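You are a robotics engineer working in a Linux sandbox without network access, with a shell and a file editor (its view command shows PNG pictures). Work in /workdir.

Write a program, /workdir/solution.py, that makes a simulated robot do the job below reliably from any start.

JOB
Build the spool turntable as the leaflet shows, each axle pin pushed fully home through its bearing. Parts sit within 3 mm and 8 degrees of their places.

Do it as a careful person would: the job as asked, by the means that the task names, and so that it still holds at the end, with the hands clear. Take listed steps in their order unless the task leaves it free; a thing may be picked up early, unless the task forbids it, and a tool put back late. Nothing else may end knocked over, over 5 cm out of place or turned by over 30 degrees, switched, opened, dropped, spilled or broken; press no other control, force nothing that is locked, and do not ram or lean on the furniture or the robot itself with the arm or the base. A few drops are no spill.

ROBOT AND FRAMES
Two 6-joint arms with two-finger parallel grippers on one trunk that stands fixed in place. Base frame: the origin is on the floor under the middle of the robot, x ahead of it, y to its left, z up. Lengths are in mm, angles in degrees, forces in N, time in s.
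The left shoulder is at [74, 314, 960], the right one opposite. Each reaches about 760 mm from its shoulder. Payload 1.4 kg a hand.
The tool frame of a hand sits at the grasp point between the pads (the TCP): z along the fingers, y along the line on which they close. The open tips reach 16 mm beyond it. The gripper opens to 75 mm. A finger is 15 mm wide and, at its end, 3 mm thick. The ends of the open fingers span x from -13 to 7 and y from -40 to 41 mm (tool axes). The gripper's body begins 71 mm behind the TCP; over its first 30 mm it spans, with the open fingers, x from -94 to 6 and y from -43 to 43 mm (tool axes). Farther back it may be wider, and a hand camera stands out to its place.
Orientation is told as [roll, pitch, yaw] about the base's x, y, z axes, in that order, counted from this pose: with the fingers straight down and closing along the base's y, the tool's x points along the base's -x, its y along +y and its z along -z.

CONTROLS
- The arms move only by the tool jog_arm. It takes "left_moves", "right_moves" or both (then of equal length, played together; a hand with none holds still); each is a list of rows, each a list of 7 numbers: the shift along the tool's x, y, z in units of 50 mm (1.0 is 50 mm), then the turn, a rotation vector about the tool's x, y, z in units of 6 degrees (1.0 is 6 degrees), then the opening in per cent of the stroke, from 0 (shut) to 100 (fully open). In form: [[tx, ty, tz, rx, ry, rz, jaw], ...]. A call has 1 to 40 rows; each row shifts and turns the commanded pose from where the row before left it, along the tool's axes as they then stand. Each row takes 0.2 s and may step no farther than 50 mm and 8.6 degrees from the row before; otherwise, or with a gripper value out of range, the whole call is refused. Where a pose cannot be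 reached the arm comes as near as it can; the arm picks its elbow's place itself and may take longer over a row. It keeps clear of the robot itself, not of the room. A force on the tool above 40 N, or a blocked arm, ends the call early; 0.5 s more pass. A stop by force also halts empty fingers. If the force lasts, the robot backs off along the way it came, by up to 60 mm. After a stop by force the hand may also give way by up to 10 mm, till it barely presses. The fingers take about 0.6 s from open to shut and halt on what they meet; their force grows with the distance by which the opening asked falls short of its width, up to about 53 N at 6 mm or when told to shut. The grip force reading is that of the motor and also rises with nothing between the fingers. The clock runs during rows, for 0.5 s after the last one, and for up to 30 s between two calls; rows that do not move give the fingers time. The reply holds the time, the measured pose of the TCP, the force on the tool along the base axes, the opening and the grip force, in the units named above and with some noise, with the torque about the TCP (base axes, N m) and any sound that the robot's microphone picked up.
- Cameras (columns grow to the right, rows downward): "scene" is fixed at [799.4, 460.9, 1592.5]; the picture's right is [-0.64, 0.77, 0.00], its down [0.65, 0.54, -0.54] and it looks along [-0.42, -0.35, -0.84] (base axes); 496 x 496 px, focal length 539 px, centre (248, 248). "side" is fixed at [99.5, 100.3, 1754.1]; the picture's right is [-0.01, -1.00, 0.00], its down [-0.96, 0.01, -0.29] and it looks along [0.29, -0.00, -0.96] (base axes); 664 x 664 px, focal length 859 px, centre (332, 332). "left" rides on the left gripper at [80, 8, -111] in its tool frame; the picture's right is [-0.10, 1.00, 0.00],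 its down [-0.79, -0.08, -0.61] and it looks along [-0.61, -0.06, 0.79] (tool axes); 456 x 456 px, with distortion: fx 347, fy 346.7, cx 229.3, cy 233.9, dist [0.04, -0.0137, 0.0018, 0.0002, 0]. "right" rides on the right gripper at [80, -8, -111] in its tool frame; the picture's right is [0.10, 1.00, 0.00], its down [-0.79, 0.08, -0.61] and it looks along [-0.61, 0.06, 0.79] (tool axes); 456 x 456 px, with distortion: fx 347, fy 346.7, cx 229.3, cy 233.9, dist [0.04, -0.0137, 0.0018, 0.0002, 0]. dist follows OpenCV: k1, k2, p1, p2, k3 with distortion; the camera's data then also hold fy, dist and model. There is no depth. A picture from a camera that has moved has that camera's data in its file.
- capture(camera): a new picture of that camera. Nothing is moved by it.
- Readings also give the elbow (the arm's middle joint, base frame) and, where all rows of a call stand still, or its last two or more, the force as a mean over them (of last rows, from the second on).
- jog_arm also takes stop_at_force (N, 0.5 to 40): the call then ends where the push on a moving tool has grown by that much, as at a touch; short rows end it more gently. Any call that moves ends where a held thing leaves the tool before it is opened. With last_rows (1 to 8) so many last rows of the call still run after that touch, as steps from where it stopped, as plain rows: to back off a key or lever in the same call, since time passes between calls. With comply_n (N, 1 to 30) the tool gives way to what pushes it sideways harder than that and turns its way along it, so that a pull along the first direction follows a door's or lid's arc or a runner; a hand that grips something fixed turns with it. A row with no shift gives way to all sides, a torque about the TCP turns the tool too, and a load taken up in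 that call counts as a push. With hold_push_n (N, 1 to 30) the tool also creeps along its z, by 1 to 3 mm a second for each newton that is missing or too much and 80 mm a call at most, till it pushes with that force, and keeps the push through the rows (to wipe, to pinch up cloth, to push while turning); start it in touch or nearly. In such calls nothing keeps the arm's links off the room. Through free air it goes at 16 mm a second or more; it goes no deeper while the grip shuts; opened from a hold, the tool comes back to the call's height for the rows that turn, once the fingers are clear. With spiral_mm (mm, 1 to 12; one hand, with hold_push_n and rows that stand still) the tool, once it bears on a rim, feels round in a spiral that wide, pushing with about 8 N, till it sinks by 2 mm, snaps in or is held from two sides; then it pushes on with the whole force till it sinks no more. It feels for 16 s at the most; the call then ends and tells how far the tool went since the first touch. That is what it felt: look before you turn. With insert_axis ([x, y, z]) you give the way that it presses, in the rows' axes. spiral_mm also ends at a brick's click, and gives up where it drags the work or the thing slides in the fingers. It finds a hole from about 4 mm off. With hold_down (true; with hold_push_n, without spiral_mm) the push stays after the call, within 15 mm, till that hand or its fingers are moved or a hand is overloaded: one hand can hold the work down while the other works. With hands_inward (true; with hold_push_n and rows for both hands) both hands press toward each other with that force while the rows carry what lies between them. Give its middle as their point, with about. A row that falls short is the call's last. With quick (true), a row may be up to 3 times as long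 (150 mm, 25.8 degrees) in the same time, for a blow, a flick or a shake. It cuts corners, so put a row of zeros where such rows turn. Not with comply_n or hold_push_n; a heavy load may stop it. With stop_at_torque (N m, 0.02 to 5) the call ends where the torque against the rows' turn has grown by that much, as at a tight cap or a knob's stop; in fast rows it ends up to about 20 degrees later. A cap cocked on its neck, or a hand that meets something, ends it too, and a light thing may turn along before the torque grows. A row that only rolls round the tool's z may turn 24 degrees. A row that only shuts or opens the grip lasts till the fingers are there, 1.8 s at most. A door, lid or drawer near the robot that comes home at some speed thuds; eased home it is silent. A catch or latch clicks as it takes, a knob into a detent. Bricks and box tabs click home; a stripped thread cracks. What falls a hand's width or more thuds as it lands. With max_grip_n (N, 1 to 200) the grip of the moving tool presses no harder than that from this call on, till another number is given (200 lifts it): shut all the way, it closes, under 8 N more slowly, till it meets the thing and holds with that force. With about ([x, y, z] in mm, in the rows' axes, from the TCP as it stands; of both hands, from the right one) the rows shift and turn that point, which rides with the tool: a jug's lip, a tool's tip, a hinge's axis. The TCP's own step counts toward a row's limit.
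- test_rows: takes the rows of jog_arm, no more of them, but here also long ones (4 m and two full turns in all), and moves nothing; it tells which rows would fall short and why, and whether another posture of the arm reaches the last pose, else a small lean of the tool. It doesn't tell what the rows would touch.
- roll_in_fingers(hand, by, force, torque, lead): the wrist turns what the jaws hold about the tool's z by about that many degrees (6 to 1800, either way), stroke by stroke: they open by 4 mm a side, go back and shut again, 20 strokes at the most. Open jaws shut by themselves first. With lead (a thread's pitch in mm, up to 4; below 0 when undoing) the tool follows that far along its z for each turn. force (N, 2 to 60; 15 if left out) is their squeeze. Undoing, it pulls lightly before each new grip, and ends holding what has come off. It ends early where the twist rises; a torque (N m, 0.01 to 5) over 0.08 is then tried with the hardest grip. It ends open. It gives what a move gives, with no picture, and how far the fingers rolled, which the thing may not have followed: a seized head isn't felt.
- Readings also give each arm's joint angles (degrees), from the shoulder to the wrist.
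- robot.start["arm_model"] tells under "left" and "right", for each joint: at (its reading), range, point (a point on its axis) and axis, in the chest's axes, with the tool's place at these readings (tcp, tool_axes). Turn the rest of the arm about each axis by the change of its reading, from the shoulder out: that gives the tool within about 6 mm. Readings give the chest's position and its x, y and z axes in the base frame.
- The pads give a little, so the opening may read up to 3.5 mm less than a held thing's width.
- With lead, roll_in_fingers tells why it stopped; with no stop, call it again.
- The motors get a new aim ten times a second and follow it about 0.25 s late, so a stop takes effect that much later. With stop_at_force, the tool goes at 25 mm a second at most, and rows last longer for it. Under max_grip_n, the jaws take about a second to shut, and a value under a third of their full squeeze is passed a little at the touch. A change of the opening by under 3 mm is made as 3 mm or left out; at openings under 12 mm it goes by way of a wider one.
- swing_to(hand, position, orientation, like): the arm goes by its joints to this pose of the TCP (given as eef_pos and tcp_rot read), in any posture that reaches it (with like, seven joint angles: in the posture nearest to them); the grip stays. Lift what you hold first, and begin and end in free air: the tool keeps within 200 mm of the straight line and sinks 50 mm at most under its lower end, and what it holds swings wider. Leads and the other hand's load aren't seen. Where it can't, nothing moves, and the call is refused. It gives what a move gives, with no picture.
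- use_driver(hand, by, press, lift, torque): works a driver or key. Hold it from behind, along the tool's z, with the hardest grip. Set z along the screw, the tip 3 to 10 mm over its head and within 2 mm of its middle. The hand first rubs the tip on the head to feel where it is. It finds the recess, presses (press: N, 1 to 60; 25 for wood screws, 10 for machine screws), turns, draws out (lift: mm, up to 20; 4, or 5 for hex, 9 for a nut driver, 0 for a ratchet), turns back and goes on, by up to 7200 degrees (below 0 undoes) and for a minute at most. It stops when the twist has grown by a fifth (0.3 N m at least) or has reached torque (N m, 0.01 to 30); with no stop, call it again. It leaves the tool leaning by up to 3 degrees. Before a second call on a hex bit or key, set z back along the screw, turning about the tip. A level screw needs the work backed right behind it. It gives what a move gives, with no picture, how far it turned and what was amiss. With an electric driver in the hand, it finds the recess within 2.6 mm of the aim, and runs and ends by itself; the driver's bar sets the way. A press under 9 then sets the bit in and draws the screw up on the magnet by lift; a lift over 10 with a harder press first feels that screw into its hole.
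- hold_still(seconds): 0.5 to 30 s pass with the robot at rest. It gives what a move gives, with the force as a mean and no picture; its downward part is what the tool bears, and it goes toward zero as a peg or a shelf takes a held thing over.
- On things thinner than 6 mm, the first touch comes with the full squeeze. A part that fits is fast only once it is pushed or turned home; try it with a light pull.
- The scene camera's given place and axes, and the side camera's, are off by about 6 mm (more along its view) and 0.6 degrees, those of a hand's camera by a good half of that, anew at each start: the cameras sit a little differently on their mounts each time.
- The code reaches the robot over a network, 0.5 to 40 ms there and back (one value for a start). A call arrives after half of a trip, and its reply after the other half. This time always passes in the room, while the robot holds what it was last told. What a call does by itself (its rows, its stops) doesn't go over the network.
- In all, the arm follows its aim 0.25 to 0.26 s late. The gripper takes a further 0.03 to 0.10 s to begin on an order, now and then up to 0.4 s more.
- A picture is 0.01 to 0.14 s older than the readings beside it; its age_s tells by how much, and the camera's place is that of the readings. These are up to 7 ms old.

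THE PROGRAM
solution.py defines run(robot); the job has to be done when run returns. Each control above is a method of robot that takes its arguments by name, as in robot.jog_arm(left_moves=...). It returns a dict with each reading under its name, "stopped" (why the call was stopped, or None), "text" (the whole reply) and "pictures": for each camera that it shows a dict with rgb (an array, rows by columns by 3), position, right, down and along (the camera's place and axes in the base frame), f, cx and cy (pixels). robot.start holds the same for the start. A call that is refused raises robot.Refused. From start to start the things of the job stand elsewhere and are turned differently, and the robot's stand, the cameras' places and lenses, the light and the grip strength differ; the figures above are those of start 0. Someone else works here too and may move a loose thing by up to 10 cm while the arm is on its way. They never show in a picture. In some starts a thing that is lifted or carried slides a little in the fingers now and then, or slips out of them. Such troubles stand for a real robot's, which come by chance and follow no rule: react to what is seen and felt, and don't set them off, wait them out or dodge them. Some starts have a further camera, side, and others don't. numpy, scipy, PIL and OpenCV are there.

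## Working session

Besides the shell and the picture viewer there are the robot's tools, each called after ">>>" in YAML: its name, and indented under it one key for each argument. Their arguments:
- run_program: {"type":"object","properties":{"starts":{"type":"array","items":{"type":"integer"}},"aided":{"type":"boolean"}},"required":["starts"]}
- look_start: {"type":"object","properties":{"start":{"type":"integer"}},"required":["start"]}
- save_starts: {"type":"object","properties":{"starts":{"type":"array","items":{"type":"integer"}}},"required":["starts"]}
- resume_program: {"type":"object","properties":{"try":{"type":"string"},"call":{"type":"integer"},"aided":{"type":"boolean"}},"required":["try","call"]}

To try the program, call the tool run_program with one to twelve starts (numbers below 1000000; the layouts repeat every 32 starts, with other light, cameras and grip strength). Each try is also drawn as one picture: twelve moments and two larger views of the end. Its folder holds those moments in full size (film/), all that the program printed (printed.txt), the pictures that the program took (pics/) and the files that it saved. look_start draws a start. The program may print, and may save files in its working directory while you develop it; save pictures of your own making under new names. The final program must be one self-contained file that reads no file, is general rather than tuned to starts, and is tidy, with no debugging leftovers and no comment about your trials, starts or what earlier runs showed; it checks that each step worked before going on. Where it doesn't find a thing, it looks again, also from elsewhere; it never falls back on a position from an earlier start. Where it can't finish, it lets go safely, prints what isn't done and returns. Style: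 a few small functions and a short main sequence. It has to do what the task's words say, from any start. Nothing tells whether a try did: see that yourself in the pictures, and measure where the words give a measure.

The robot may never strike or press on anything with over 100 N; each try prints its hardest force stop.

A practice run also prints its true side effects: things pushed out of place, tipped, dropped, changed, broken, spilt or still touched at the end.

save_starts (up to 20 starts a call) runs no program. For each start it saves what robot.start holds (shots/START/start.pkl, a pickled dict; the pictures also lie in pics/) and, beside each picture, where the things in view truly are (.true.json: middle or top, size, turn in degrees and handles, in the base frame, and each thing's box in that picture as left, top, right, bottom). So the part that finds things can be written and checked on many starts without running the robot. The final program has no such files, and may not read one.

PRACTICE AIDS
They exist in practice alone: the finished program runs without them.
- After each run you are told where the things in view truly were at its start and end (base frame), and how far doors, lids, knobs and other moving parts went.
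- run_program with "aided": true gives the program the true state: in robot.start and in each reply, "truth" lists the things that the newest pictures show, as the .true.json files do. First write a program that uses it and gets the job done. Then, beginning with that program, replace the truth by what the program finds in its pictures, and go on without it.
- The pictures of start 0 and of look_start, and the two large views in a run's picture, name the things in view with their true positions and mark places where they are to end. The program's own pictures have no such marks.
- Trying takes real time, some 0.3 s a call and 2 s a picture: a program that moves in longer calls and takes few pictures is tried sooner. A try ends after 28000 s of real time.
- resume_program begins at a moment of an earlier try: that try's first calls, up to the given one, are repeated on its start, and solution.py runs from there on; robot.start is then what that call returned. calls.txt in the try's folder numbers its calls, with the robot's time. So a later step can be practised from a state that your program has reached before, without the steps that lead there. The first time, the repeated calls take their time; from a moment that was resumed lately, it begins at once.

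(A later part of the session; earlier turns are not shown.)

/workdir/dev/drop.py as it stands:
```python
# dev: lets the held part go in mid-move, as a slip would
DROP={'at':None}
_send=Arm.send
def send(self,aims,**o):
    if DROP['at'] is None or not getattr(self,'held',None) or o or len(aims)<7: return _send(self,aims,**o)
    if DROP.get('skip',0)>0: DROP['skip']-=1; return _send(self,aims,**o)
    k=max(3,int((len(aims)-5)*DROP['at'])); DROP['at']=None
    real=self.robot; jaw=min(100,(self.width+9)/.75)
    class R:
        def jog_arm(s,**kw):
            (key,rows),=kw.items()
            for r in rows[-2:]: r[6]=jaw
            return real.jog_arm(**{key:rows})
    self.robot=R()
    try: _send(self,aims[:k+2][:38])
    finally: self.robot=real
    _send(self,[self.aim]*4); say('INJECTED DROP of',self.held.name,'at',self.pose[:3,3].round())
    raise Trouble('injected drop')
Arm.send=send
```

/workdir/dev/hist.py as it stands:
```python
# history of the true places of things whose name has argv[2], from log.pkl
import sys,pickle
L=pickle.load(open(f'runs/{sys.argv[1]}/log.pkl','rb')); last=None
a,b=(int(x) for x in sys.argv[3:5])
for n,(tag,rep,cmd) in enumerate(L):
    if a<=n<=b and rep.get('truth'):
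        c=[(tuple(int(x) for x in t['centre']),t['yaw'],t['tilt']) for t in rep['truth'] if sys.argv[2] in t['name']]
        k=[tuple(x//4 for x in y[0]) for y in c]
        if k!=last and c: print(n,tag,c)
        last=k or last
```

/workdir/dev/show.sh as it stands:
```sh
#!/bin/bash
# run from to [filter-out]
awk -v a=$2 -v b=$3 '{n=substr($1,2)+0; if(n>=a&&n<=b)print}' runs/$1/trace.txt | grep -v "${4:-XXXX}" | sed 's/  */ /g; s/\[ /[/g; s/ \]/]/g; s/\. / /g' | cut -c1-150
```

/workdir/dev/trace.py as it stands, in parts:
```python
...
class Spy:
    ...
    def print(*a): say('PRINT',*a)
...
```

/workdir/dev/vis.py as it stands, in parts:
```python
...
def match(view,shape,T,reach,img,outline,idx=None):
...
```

```bash
cd /workdir; dev/show.sh 032_start3668 185 426 "nudge\| \[\]\|seen_in\|= \|truth\|grip left 75\|held \|miss \|track base\|TROUBLE" | awk '!/track/ || ($0 ~ /pin board/ && substr($1,2)+0>345)' | cut -c1-135; python3 dev/hist.py 032_start3668 axle 180 430 | sed 's/jog_arm//' | cut -c1-110
```

```text
[185] INJECTED DROP of pin at [388 323 798.]
[185] PRINT Trying again: injected drop.
[186] grip left 0 -> 0.0 45.8
[192] strays [390 323 730.] 0 [('pin', 0.85, 410.0, 306.0, 734.0, 42.0)]
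[194] strays [410 306 734.] 0 [('pin', 0.79, 410.0, 307.0, 735.0, 42.0), ('pin', 0.62, 507.0, 208.0, 729.0, -97.0)]
[194] stray_grip lean 30 head 42 w 14 True room -2.2
[195] grip left 24 -> 23.9 0.1
[197] follow pin m0.73 [409 308.2 738.6 0.7 -0.3 42.4] moved [-0.1 1.3 3.5 1.5 0.2 0.1]
[199] follow pin m0.94 [408.7 306.7 738.6 0 0.1 42.] moved [-1.3 -0.9 0.1 -0.7 0.4 -0.4]
[207] follow pin m0.93 [409.9 305.4 737.7 0.7 -0.1 43.1] moved [0 -1.8 -0.9 0.7 -0.2 1.2]
[215] follow pin m0.90 [409.9 303.3 738.7 0.6 0.2 44.] moved [-1.4 -1.5 1 -0.2 0.4 0.8]
[223] follow pin m0.92 [410.5 304.6 738.1 0.6 0.5 44.1] moved [1.3 0.5 -0.6 -0 0.3 0.2]
[231] follow pin m0.91 [409.9 303.6 738.4 0.4 1.1 44.1] moved [-1.1 -0.3 0.3 -0.2 0.6 -0.]
[239] follow pin m0.92 [410.5 303.7 738.2 0.2 1.2 44.2] moved [0.5 -0.4 -0.2 -0.2 0.1 0.]
[247] follow pin m0.91 [410.5 304 738.8 0.5 1.4 44.2] moved [0.2 0.2 0.6 0.3 0.2 0.]
[255] follow pin m0.92 [410.5 303.8 738.4 0.7 1.4 44.1] moved [-0.1 -0.1 -0.4 0.2 -0 -0.1]
[263] follow pin m0.90 [410.1 302.8 739.1 0.1 0.8 44.1] moved [-1 -0.5 0.7 -0.6 -0.7 0.]
[271] follow pin m0.92 [411.6 302.7 737 0.3 0.2 43.9] moved [1 -1.1 -2.1 0.1 -0.5 -0.2]
[279] follow pin m0.91 [412.1 303.4 736.3 0.2 0 44.2] moved [0.8 0.2 -0.7 -0.1 -0.2 0.3]
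[279] PRINT Trying again: the left hand did not get into line with the pin.
[286] strays [392 299 730.] 0 [('pin', 0.82, 415.0, 305.0, 733.0, 44.0)]
[288] strays [415 305 733.] 0 [('pin', 0.63, 419.0, 305.0, 728.0, 24.0)]
[288] stray_grip lean 44 head 25 w 15 False room -3.6
[289] grip left 25 -> 24.5 0.1
[291] follow pin m0.73 [423 304.8 723.8 -7.3 30.9 21.] moved [4.9 -1.5 -2.6 -2.1 2.8 -2.]
[293] follow pin m0.71 [427.1 304.9 725.3 -6.9 34.3 22.4] moved [2.6 -1.7 3 -0.3 3.3 1.6]
[301] follow pin m0.68 [436.3 301.7 727.6 -6.5 33.2 24.1] moved [4.7 -7.1 5.2 -0.7 -1.3 1.3]
[301] PRINT Trying again: the left hand did not get into line with the pin.
[308] strays [419 304 730.] 0 [('pin', 0.67, 438.0, 299.0, 728.0, 28.0)]
[310] strays [438 299 728.] 0 [('pin', 0.84, 440.0, 302.0, 731.0, 50.0)]
[310] stray_grip lean 32 head 50 w 14 True room -2.0
[311] grip left 24 -> 23.2 0.1
[313] follow pin m0.77 [434.3 303.6 739.1 1 -0.7 48.5] moved [-1.7 5.6 7.7 1.2 0.8 -1.6]
[315] follow pin m0.87 [435.5 304 738.8 -0.4 -0.1 57.] moved [1.1 -0.7 -0.3 -1.3 0.7 8.5]
[320] follow pin m0.89 [435.1 300.5 740.7 -0.4 1.3 58.4] moved [-3.2 -1.5 1.9 0 1.4 1.4]
[322] follow pin m0.90 [435.8 301.3 740.4 0.4 0.1 58.5] moved [1 -0.2 -0.3 0.8 -1.2 0.2]
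[322] steered [-1.4 -0.5 0.7 -0.9 1.3 -0.1] lean 29 j3 112
[323] grip left 0 -> 12.7 59.1
[333] steered [0.8 0.6 0.6 0.3 -0.4 -0.] lean 29 j3 124
[337] letgo pin [0.4, -0.9, -0.2]
[338] grip left 26 -> 25.6 0.0
[341] grip left 34 -> 33.6 0.0
[347] steered [1.2 0.5 0.9 0.3 -0.2 -0.1] lean 15 j3 66
[348] grip left 0 -> 6.8 21.8
[351] grip left 34 -> 33.8 0.1
[355] grip left 32 -> 33.8 0.2
[357] track pin board q0.65 [446.9 299.5 715.2 0.6 -0.5 -53.2] moved [-4.7 5.9 -4 0.6 -0.5 0.3]
[359] track pin board q0.68 [451.8 293.4 720.2 -2.5 0 -53.] moved [8.5 1.3 5.1 -2.5 0 0.2]
[367] track pin board q0.68 [465.4 291.1 721 -0.4 0.1 -52.] moved [10 8 0.1 -0.4 0.1 1.]
[367] PRINT Trying again: the left hand did not get into line with the pin board.
[369] grip left 32 -> 33.8 0.0
[371] track pin board q0.65 [470.3 300.9 716 3.4 -0.3 -52.2] moved [-4.6 9.7 -5.1 3.4 -0.3 -0.2]
[373] track pin board q0.69 [466.2 291.4 720.7 -2.9 0.3 -52.2] moved [5.3 -4.2 6.5 -2.9 0.3 0.]
[376] track pin board q0.66 [468.6 297.2 722 -0 0 -55.2] moved [-3.2 4.2 0.4 -0 0 -3.]
[382] track pin board q0.71 [470.8 299 721.3 -0.1 -0 -57.7] moved [-0.3 2.8 -0.8 -0.1 -0 -2.4]
[385] track pin board q0.71 [473.1 301.7 721.3 0.1 -0.1 -59.7] moved [-1.1 3.3 -0 0.1 -0.1 -2.1]
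[385] PRINT Trying again: the left hand did not get into line with the pin board.
[387] grip left 32 -> 33.8 0.0
[389] track pin board q0.66 [476.2 306.1 715.9 1.9 -0.5 -60.] moved [-2.1 4.9 -5.4 1.9 -0.5 -0.3]
[391] track pin board q0.71 [475.9 302.1 719.6 -2.1 0.3 -61.8] moved [4.1 0.9 4.3 -2.1 0.3 -1.8]
[399] track pin board q0.71 [483.9 302.6 720.3 -0.1 -0.1 -63.6] moved [3.1 6.1 -0 -0.1 -0.1 -1.8]
[407] track pin board q0.67 [494.8 302.3 721.5 -0.1 -0 -63.6] moved [5.1 9.5 1.1 -0.1 -0 -0.]
[407] PRINT Trying again: the left hand did not get into line with the pin board.
[409] grip left 32 -> 33.8 0.1
[412] track pin board q0.65 [501.1 308.8 715.3 3.1 -0.4 -63.9] moved [-2.9 8.5 -6.3 3.1 -0.4 -0.3]
[414] track pin board q0.69 [496 302.9 718.8 -2.8 0.4 -63.3] moved [3.6 -2.9 5 -2.8 0.4 0.5]
[420] track pin board q0.69 [498.7 303.7 720.8 0 -0 -63.9] moved [0.3 1.6 1 0 -0 -0.6]
[422] track pin board q0.70 [498.7 303.8 720.6 -0 -0 -64.] moved [-0.1 0 -0.2 -0 -0 -0.1]
[422] steered [0.8 -0.3 -0.4 0 -0.4 0.4] lean 30 j3 107
[423] grip left 0 -> 0.0 45.2
[424] grip left 30 -> 31.0 0.1
[424] PRINT Trying again: the left hand missed its grip.
180  [((398, 332, 745), -57.0, 90), ((423, 293, 745), -57.0, 90), ((442, -18, 747), -2.0, 91)]
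184  [((418, 314, 745), -126.0, 90), ((423, 293, 745), -57.0, 90), ((442, -18, 747), -2.0, 91)]
198  [((418, 314, 745), -76.0, 90), ((424, 293, 745), -57.0, 90), ((442, -18, 747), -2.0, 91)]
200  [((418, 314, 745), -152.0, 90), ((430, 292, 745), -57.0, 90), ((442, -18, 747), -2.0, 91)]
206  [((419, 312, 745), -152.0, 90), ((433, 292, 745), -57.0, 90), ((442, -18, 747), -2.0, 91)]
208  [((420, 312, 745), -148.0, 90), ((433, 292, 745), -57.0, 89), ((442, -18, 747), -2.0, 91)]
211  [((420, 311, 745), -153.0, 90), ((434, 292, 745), -57.0, 89), ((442, -18, 747), -2.0, 91)]
212  [((420, 312, 745), -152.0, 90), ((434, 292, 745), -57.0, 89), ((442, -18, 747), -2.0, 91)]
213  [((420, 311, 745), -153.0, 90), ((435, 292, 745), -57.0, 89), ((442, -18, 747), -2.0, 91)]
224  [((421, 311, 745), -153.0, 90), ((436, 292, 745), -56.0, 89), ((442, -18, 747), -2.0, 91)]
280  [((422, 310, 745), -135.0, 90), ((429, 290, 745), -56.0, 90), ((442, -18, 747), -2.0, 91)]
292  [((431, 311, 745), -162.0, 90), ((447, 289, 745), -59.0, 90), ((442, -18, 747), -2.0, 91)]
294  [((443, 309, 745), -153.0, 90), ((461, 290, 745), -53.0, 90), ((442, -18, 747), -2.0, 91)]
302  [((442, 309, 745), -136.0, 90), ((458, 290, 745), -52.0, 90), ((442, -18, 747), -2.0, 91)]
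316  [((442, 310, 745), -133.0, 90), ((460, 289, 745), -51.0, 90), ((442, -18, 747), -2.0, 91)]
321  [((442, 309, 745), -134.0, 90), ((462, 287, 745), -50.0, 90), ((442, -18, 747), -2.0, 91)]
324  [((443, 309, 810), -3.0, 91), ((462, 287, 745), -50.0, 90), ((442, -18, 747), -2.0, 91)]
325  [((377, 82, 804), -70.0, 91), ((462, 287, 745), -50.0, 90), ((442, -18, 747), -2.0, 91)]
327  [((374, 84, 751), 35.0, 90), ((462, 287, 745), -50.0, 90), ((442, -18, 747), -2.0, 91)]
329  [((384, 76, 749), -1.0, 91), ((462, 287, 745), -50.0, 90), ((442, -18, 747), -2.0, 91)]
331  [((381, 80, 746), 22.0, 91), ((462, 287, 745), -50.0, 90), ((442, -18, 747), -2.0, 91)]
332  [((383, 78, 747), 7.0, 91), ((462, 287, 745), -50.0, 90), ((442, -18, 747), -2.0, 91)]
334  [((393, 71, 747), 6.0, 91), ((462, 287, 745), -50.0, 90), ((443, -19, 747), -2.0, 91)]
336  [((403, 64, 747), 0.0, 91), ((462, 287, 745), -50.0, 90), ((444, -20, 747), -2.0, 91)]
349  [((409, -4, 757), 115.0, 92), ((462, 287, 745), -50.0, 90), ((498, 27, 756), 83.0, 93)]
350  [((442, -18, 747), 143.0, 93), ((462, 287, 745), -50.0, 90), ((493, 61, 746), 121.0, 92)]
358  [((442, -18, 747), 142.0, 93), ((471, 287, 745), -50.0, 90), ((493, 61, 746), 121.0, 92)]
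360  [((442, -18, 747), 142.0, 93), ((477, 285, 745), -51.0, 90), ((493, 61, 746), 121.0, 92)]
362  [((442, -18, 747), 142.0, 93), ((483, 284, 745), -51.0, 90), ((493, 61, 746), 121.0, 92)]
363  [((442, -18, 747), 142.0, 93), ((484, 284, 745), -51.0, 90), ((493, 61, 746), 121.0, 92)]
364  [((442, -18, 747), 142.0, 93), ((485, 283, 745), -52.0, 90), ((493, 61, 746), 121.0, 92)]
372  [((442, -18, 747), 142.0, 93), ((487, 285, 746), -48.0, 76), ((493, 61, 746), 121.0, 92)]
374  [((442, -18, 747), 142.0, 93), ((489, 287, 746), -50.0, 76), ((493, 61, 746), 121.0, 92)]
378  [((442, -18, 747), 142.0, 93), ((492, 287, 746), -59.0, 74), ((493, 61, 746), 121.0, 92)]
380  [((442, -18, 747), 142.0, 93), ((491, 287, 745), -58.0, 85), ((493, 61, 746), 121.0, 92)]
381  [((442, -18, 747), 142.0, 93), ((492, 287, 745), -61.0, 77), ((493, 61, 746), 121.0, 92)]
383  [((442, -18, 747), 142.0, 93), ((494, 288, 746), -63.0, 74), ((493, 61, 746), 121.0, 92)]
386  [((442, -18, 747), 142.0, 93), ((491, 289, 745), -60.0, 90), ((493, 61, 746), 121.0, 92)]
390  [((442, -18, 747), 142.0, 93), ((496, 289, 745), -62.0, 90), ((493, 61, 746), 121.0, 92)]
392  [((442, -18, 747), 142.0, 93), ((501, 287, 745), -64.0, 90), ((493, 61, 746), 121.0, 92)]
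397  [((442, -18, 747), 142.0, 93), ((504, 287, 745), -63.0, 90), ((493, 61, 746), 121.0, 92)]
400  [((442, -18, 747), 142.0, 93), ((515, 286, 745), -63.0, 90), ((493, 61, 746), 121.0, 92)]
403  [((442, -18, 747), 142.0, 93), ((516, 286, 745), -63.0, 90), ((493, 61, 746), 121.0, 92)]
415  [((442, -18, 747), 142.0, 93), ((521, 282, 745), -62.0, 90), ((493, 61, 746), 121.0, 92)]
```

```bash
cd /workdir; dev/show.sh 032_start3634 31 138 "nudge\| \[\]\|seen_in\|= \|truth\|grip left 75\|held \|miss \|track \|TROUBLE" | cut -c1-135; python3 dev/hist.py 032_start3634 skate 28 140 | sed 's/jog_arm//' | cut -c1-150
cat > dev/nudges.py <<'EOF'
import glob,re,collections
C=collections.Counter(); ex=[]
for f in sorted(glob.glob('runs/02[78]*/trace.txt')+glob.glob('runs/03[02]*/trace.txt')):
    seq=[]; 
    for l in open(f):
        m=re.match(r'\[(\d+)\]',l)
        if not m: continue
        n=int(m[1])
        if 'nudge from' in l: a=n
        elif 'nudged to' in l: seq.append((n-a,l.split('to')[1].strip()))
        elif 'steered' in l or 'TROUBLE in' in l or 'offset' in l:
            k=sum(s[0]==6 for s in seq); kind='ok' if 'steered' in l else 'lower' if 'offset' in l else 'fail'
            if seq or kind=='ok': C[kind,k]+=1
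            if k>=1 and kind=='ok': ex.append((f[5:-10],n,[s for s in seq if s[0]==6][:3]))
            seq=[]
print(sorted(C.items()))
for e in ex: print(str(e).replace('  ',' ')[:200])
EOF
python3 dev/nudges.py
```

```text
[35] steered [0.1 0.1 1.1 0.3 -0.3 0.1] lean 15 j3 99
[36] grip left 0 -> 6.3 58.1
[38] INJECTED DROP of upright bearing at [486 230 828.]
[38] PRINT Trying again: injected drop.
[39] grip left 0 -> 0.0 41.4
[50] strays [486 230 730.] 0 [('flat', 0.74, 494.0, 251.0, 746.0, 90.0)]
[52] strays [494 251 746.] 0 [('upri', 0.77, 500.0, 254.0, 746.0, -74.0)]
[52] stray_grip lean 15 head -74 w 7 True room 3.9
[53] grip left 17 -> 17.2 0.1
[55] follow upright bearing m0.40 [509.8 255.2 747.5 4 0.3 -81.5] moved [1.9 9.1 0.9 3.5 0 -7.4]
[57] follow upright bearing m0.57 [504.5 252.2 750.1 -0.8 0.3 -81.2] moved [2.2 -5.5 2.9 -4.9 -0 0.3]
[60] follow upright bearing m0.43 [504.6 251.5 750.2 -2.5 0.3 -81.] moved [0.7 -0 0.1 -1.7 -0 0.2]
[60] steered [-0.6 0.4 0.6 1.6 0.2 0.2] lean 15 j3 86
[61] grip left 0 -> 0.0 43.0
[62] grip left 23 -> 23.1 0.1
[62] PRINT Trying again: the left hand missed its grip.
[74] strays [506 255 730.] 0 [('flat', 0.76, 496.0, 251.0, 746.0, 90.0)]
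[76] strays [496 251 746.] 0 [('flat', 0.76, 494.0, 252.0, 746.0, 90.0)]
[76] stray_grip lean 44 head -89 w 22 False room 4.0
[77] grip left 32 -> 31.7 0.0
[79] follow flat bearing m0.19 [494.1 247.5 746.4 -1.3 27.4 90.3] moved [-3.9 0.1 -1.8 0.3 -0.1 -0.1]
[79] PRINT Trying again: the flat bearing is not where it was.
[90] strays [495 258 730.] 0 [('flat', 0.72, 496.0, 251.0, 745.0, 90.0)]
[92] strays [496 251 745.] 0 [('upri', 0.77, 500.0, 253.0, 747.0, -76.0)]
[92] stray_grip lean 15 head -76 w 7 True room 5.5
[93] grip left 17 -> 16.5 0.1
[95] follow upright bearing m0.40 [509 253.7 747.6 3.7 0.2 -81.9] moved [1.5 9 0.7 3.6 0 -6.2]
[97] follow upright bearing m0.45 [504 254 747.4 -0.6 0.2 -81.1] moved [-1 -4.9 0.2 -4.3 -0 0.8]
[100] follow upright bearing m0.39 [504.1 254.8 745.9 -1.9 0.2 -81.4] moved [-0.8 0.3 -1.5 -1.3 0 -0.2]
[107] follow upright bearing m0.62 [512.1 249.6 753.3 -2.3 0.2 -81.3] moved [6.3 6.8 7.7 -0.3 -0 0.1]
[107] PRINT Trying again: the left hand did not get into line with the upright bearing.
[119] strays [501 259 730.] 0 [('flat', 0.79, 490.0, 255.0, 746.0, 0.0)]
[121] strays [490 255 745.] 0 [('flat', 0.79, 491.0, 254.0, 744.0, 0.0)]
[121] stray_grip lean 44 head 80 w 22 False room 2.8
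[122] grip left 32 -> 31.4 0.0
[124] follow flat bearing m0.76 [494.5 255 741.7 0.7 -1 0.5] moved [3.3 0.4 -2.7 -0.3 -1.1 0.2]
[126] follow flat bearing m0.64 [492.5 254.9 740.9 1.8 -2 0.5] moved [-2 -0 -0.8 1.2 -1 0.]
[129] follow flat bearing m0.57 [491.3 254.2 741.9 1.7 -2.2 0.2] moved [-1.1 -0.7 1.1 -0.1 -0.2 -0.2]
[129] steered [0.9 0.4 -0.6 0 -0.3 0.7] lean 45 j3 90
[130] grip left 0 -> 20.5 57.7
[135] letgo flat bearing [0.5, -0.8, 0.5]
[136] grip left 30 -> 29.4 0.2
[137] laid [359.5 -104.8 801.1 -79.1 -1.2 106.2] tool [347.8 -108.4 810.1 -1.6 35.9 -164.7]
[137] PRINT Trying again: the upright bearing lay the wrong way round.
28  [((482, 324, 750), -142.0, 90), ((484, 279, 750), -143.0, 90), ((487, 233, 750), -143.0, 90), ((489, 189, 751), -87.0, 0)]
37  [((482, 324, 750), -166.0, 90), ((484, 278, 750), -160.0, 90), ((490, 249, 745), -77.0, 23), ((489, 189, 751), -87.0, 0)]
99  [((482, 324, 750), -176.0, 90), ((484, 278, 750), -176.0, 90), ((488, 252, 741), -83.0, 0), ((489, 188, 751), -87.0, 0)]
131  [((482, 324, 750), -179.0, 90), ((484, 278, 750), 179.0, 90), ((489, 252, 798), -84.0, 0), ((489, 189, 751), -87.0, 0)]
132  [((482, 324, 750), -179.0, 90), ((484, 278, 750), 179.0, 90), ((393, -21, 803), 121.0, 61), ((489, 189, 751), -87.0, 0)]
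133  [((482, 324, 750), -179.0, 90), ((484, 278, 750), 179.0, 90), ((370, -110, 804), 84.0, 84), ((489, 189, 751), -87.0, 0)]
134  [((482, 324, 750), -179.0, 90), ((484, 278, 750), 179.0, 90), ((372, -115, 759), 86.0, 85), ((489, 189, 751), -87.0, 0)]
135  [((482, 324, 750), -179.0, 90), ((484, 278, 750), 179.0, 90), ((370, -109, 743), 84.0, 85), ((489, 189, 751), -87.0, 0)]
136  [((482, 324, 750), -179.0, 90), ((484, 278, 750), 179.0, 90), ((370, -113, 741), -78.0, 90), ((489, 189, 751), -87.0, 0)]
137  [((482, 324, 750), -179.0, 90), ((484, 278, 750), 179.0, 90), ((369, -109, 741), 102.0, 90), ((489, 189, 751), -87.0, 0)]
[(('fail', 0), 3), (('fail', 1), 5), (('fail', 2), 2), (('fail', 5), 1), (('fail', 6), 1), (('fail', 10), 1), (('lower', 0), 32), (('lower', 1), 4), (('ok', 0), 707), (('ok', 1), 36), (('ok', 2), 6), (('ok', 3), 2), (('ok', 4), 2), (('ok', 7), 1), (('ok', 8), 1)]
('027_start3524', 20, [(6, '[-1.8 1.2 -0.8 -0.2 0.1 -0.1]')])
('027_start3524', 87, [(6, '[-2.9 -1.3 1.6 0.5 -0.3 -0.3]'), (6, '[-0.5 -0.9 0.4 0.1 0.7 -0.2]')])
('027_start3524', 117, [(6, '[-0.5 0.  0.7 0.1 0.3 0.5]')])
('027_start3525', 46, [(6, '[-0.1 0.4 -1.6 -0. -0.2 -0. ]')])
('027_start3530', 72, [(6, '[-1.5 0.  0.3 -0.1 0.4 -0.2]')])
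('027_start3532', 117, [(6, '[ 0.1 -0.2 -1. -0.4 0.2 -0.4]')])
('027_start3532', 174, [(6, '[-0.1 -1.1 -0.1 -0. -0.2 -1.1]')])
('027_start3532', 221, [(6, '[ 0.2 0. -1. -0.2 0.1 -0.1]'), (6, '[ 1.6 -0.2 -0.6 -0.1 -0. -0.1]'), (6, '[ 0.8 0.1 -0.9 0.2 -0.2 -0.6]')])
('027_start3535', 116, [(6, '[-0.7 0.2 -0.8 -0.1 -0.1 0.1]')])
('027_start3537', 37, [(6, '[-0.8 -0.6 -1.3 -0.2 0. -0.1]')])
('027_start3540', 84, [(6, '[-4. -0.8 -4.4 0.1 1.6 -0.2]'), (6, '[ -4.3  0.2 -17.  -0.1  1.9  0.3]'), (6, '[-0.5 0.9 -4.7 0.2 1.4 -0.2]')])
('027_start3540', 351, [(6, '[-0.4 0.4 -0.8 0.4 0.1 -0.1]')])
('027_start3541', 234, [(6, '[ 0.8 -0.7 1.7 -0.6 0. -0.5]')])
('027_start3546', 68, [(6, '[ 1.1 -0.3 0.6 -0.2 -0.4 -0.1]')])
('027_start3546', 187, [(6, '[-0. -0.1 -0.8 0.7 0.1 -0.1]'), (6, '[ 0.4 -0. -1.1 -0.1 0.1 -0.3]'), (6, '[ 1.4 0.1 0.3 -0.1 0.2 0.2]')])
('027_start3546', 262, [(6, '[-0.3 -0.7 -0.7 0.4 0.2 -0.5]')])
('027_start3547', 22, [(6, '[ 0.2 0.5 1.4 -0.1 0.1 0.4]')])
('027_start3547', 104, [(6, '[ 1.5 -0.1 1. -0.1 -0.4 -0.1]')])
('027_start3547', 152, [(6, '[ 0.1 0.6 -0.7 -0. -0.1 0.1]'), (6, '[ 0.7 -0.1 -0.8 0.3 -0.4 0.2]'), (6, '[ 0.5 0. -0.8 0.1 -0.5 0.1]')])
('027_start3547', 207, [(6, '[ 0.6 -0.2 -0.4 0.6 -0.3 -0. ]')])
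('027_start3547', 271, [(6, '[ 0.4 -0.2 -1.  1.1 0.  0.4]'), (6, '[ 0.4 -0.6 -1.1 0.6 -0.2 -0.2]'), (6, '[ 1.3 -0.3 -0.8 1.7 -0.2 -0.4]')])
('027_start3548', 135, [(6, '[0.7 2.4 2.6 0.6 0.1 0.4]')])
('028_start3552', 103, [(6, '[ 0.8 1.6 1.4 0.9 -0.5 0.2]')])
('028_start3553', 67, [(6, '[ 0.2 0.2 1.4 0.1 -0.2 0.4]')])
('028_start3553', 107, [(6, '[ 0.5 0.4 -2.  0.2 0.1 -0.3]'), (6, '[-0.1 -0.3 -0.2 -0.1 0.1 -0.5]')])
('028_start3553', 257, [(6, '[ 0.9 0.3 -1.  0.1 0.5 -0.3]')])
('028_start3558', 64, [(6, '[ 0.6 -0.1 1. -0.5 -0.7 0.2]')])
('028_start3558', 166, [(6, '[ 1.1 0.2 2.  0.5 -0.4 -0. ]')])
('030_start3597', 124, [(6, '[-0.7 0.7 0.8 0. -0.2 0.2]')])
('030_start3597', 405, [(6, '[ 0.1 -0.4 -1.2 -0.1 -0.  0.2]')])
('030_start3620', 120, [(6, '[-1.7 -0.9 -0.3 0.1 0.3 0.3]')])
('030_start3620', 139, [(6, '[ 1.1 1.1 0.3 1. -0.3 0.3]'), (6, '[-0.8 -0.6 -1.6 0.7 -0. -0.2]')])
('030_start3623', 154, [(6, '[-0.1 0.5 -0.9 0.2 0.2 0. ]')])
('030_start3623', 372, [(6, '[ 1.  1.8 1.8 0.5 -0.2 0. ]'), (6, '[-0.6 -0.3 -0.3 0.2 -0.  0.2]')])
('030_start3623', 409, [(6, '[-0.5 -0.3 0.6 -0.6 0. -0.4]')])
('030_start3629', 448, [(6, '[-0.3 -1.7 -2.7 -0.4 -0.4 0.6]'), (6, '[ 0.3 -0.8 -2. -1.3 0.4 0.6]'), (6, '[-0.2 -1. -2.2 -0.4 -0.1 -0.3]')])
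('030_start3634', 128, [(6, '[-0.  0.6 -0. -2.6 0.4 -0.3]')])
('030_start3642', 290, [(6, '[-0.4 -0.2 0.5 0.3 0.3 -0.2]')])
('032_start3623', 283, [(6, '[-1.2 0.9 -0.2 0.3 0.7 0.1]')])
('032_start3629', 95, [(6, '[ 0.5 0.9 1.  0.1 -0.1 0.3]')])
('032_start3634', 35, [(6, '[ 0. -0.2 -1.3 -0.1 0.4 -0.2]')])
('032_start3653', 154, [(6, '[ 0.4 0.2 -1.2 1.1 -0.3 0.1]')])
('032_start3658', 86, [(6, '[-0. -0. -2.7 -0.2 -0.4 0.4]'), (6, '[-0.1 1. -0.2 -0.1 -0.1 1.3]')])
('032_start3658', 187, [(6, '[ 1.  0.2 -0.7 0.3 0.3 0.4]')])
('032_start3658', 366, [(6, '[-0.4 -0.1 -0.2 0.  0.1 -0.1]')])
('032_start3658', 414, [(6, '[ 1.2 0.1 1. -0.2 -0.1 0.1]')])
('032_start3668', 153, [(6, '[-0.3 -0.  0.7 0.4 0.7 -0.1]')])
('032_start3670', 166, [(6, '[ 0. -0.2 -1.1 0.  0.1 0.2]'), (6, '[-0.1 -0.2 0.2 0.  0.6 -0.2]')])
```

```bash
cd /workdir && ls && wc -l src/*.py && cat mk.sh
```

```text
dev
mk.sh
pics
runs
shots
solution.py
src
src_v1
src_v2
src_v3
src_v4
src_v5
src_v6
src_v7
src_v7pre
start0
stats.py
   68 src/a_geometry.py
  144 src/b_shapes.py
  254 src/c_vision.py
  151 src/d_arm.py
  222 src/e_hands.py
  448 src/f_steps.py
   32 src/g_main.py
 1319 total
#!/bin/bash
cat src/[a-g]_*.py dev/trace.py dev/drop.py dev/$1.py > solution.py && python3 -c "import ast;ast.parse(open('solution.py').read())"
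```

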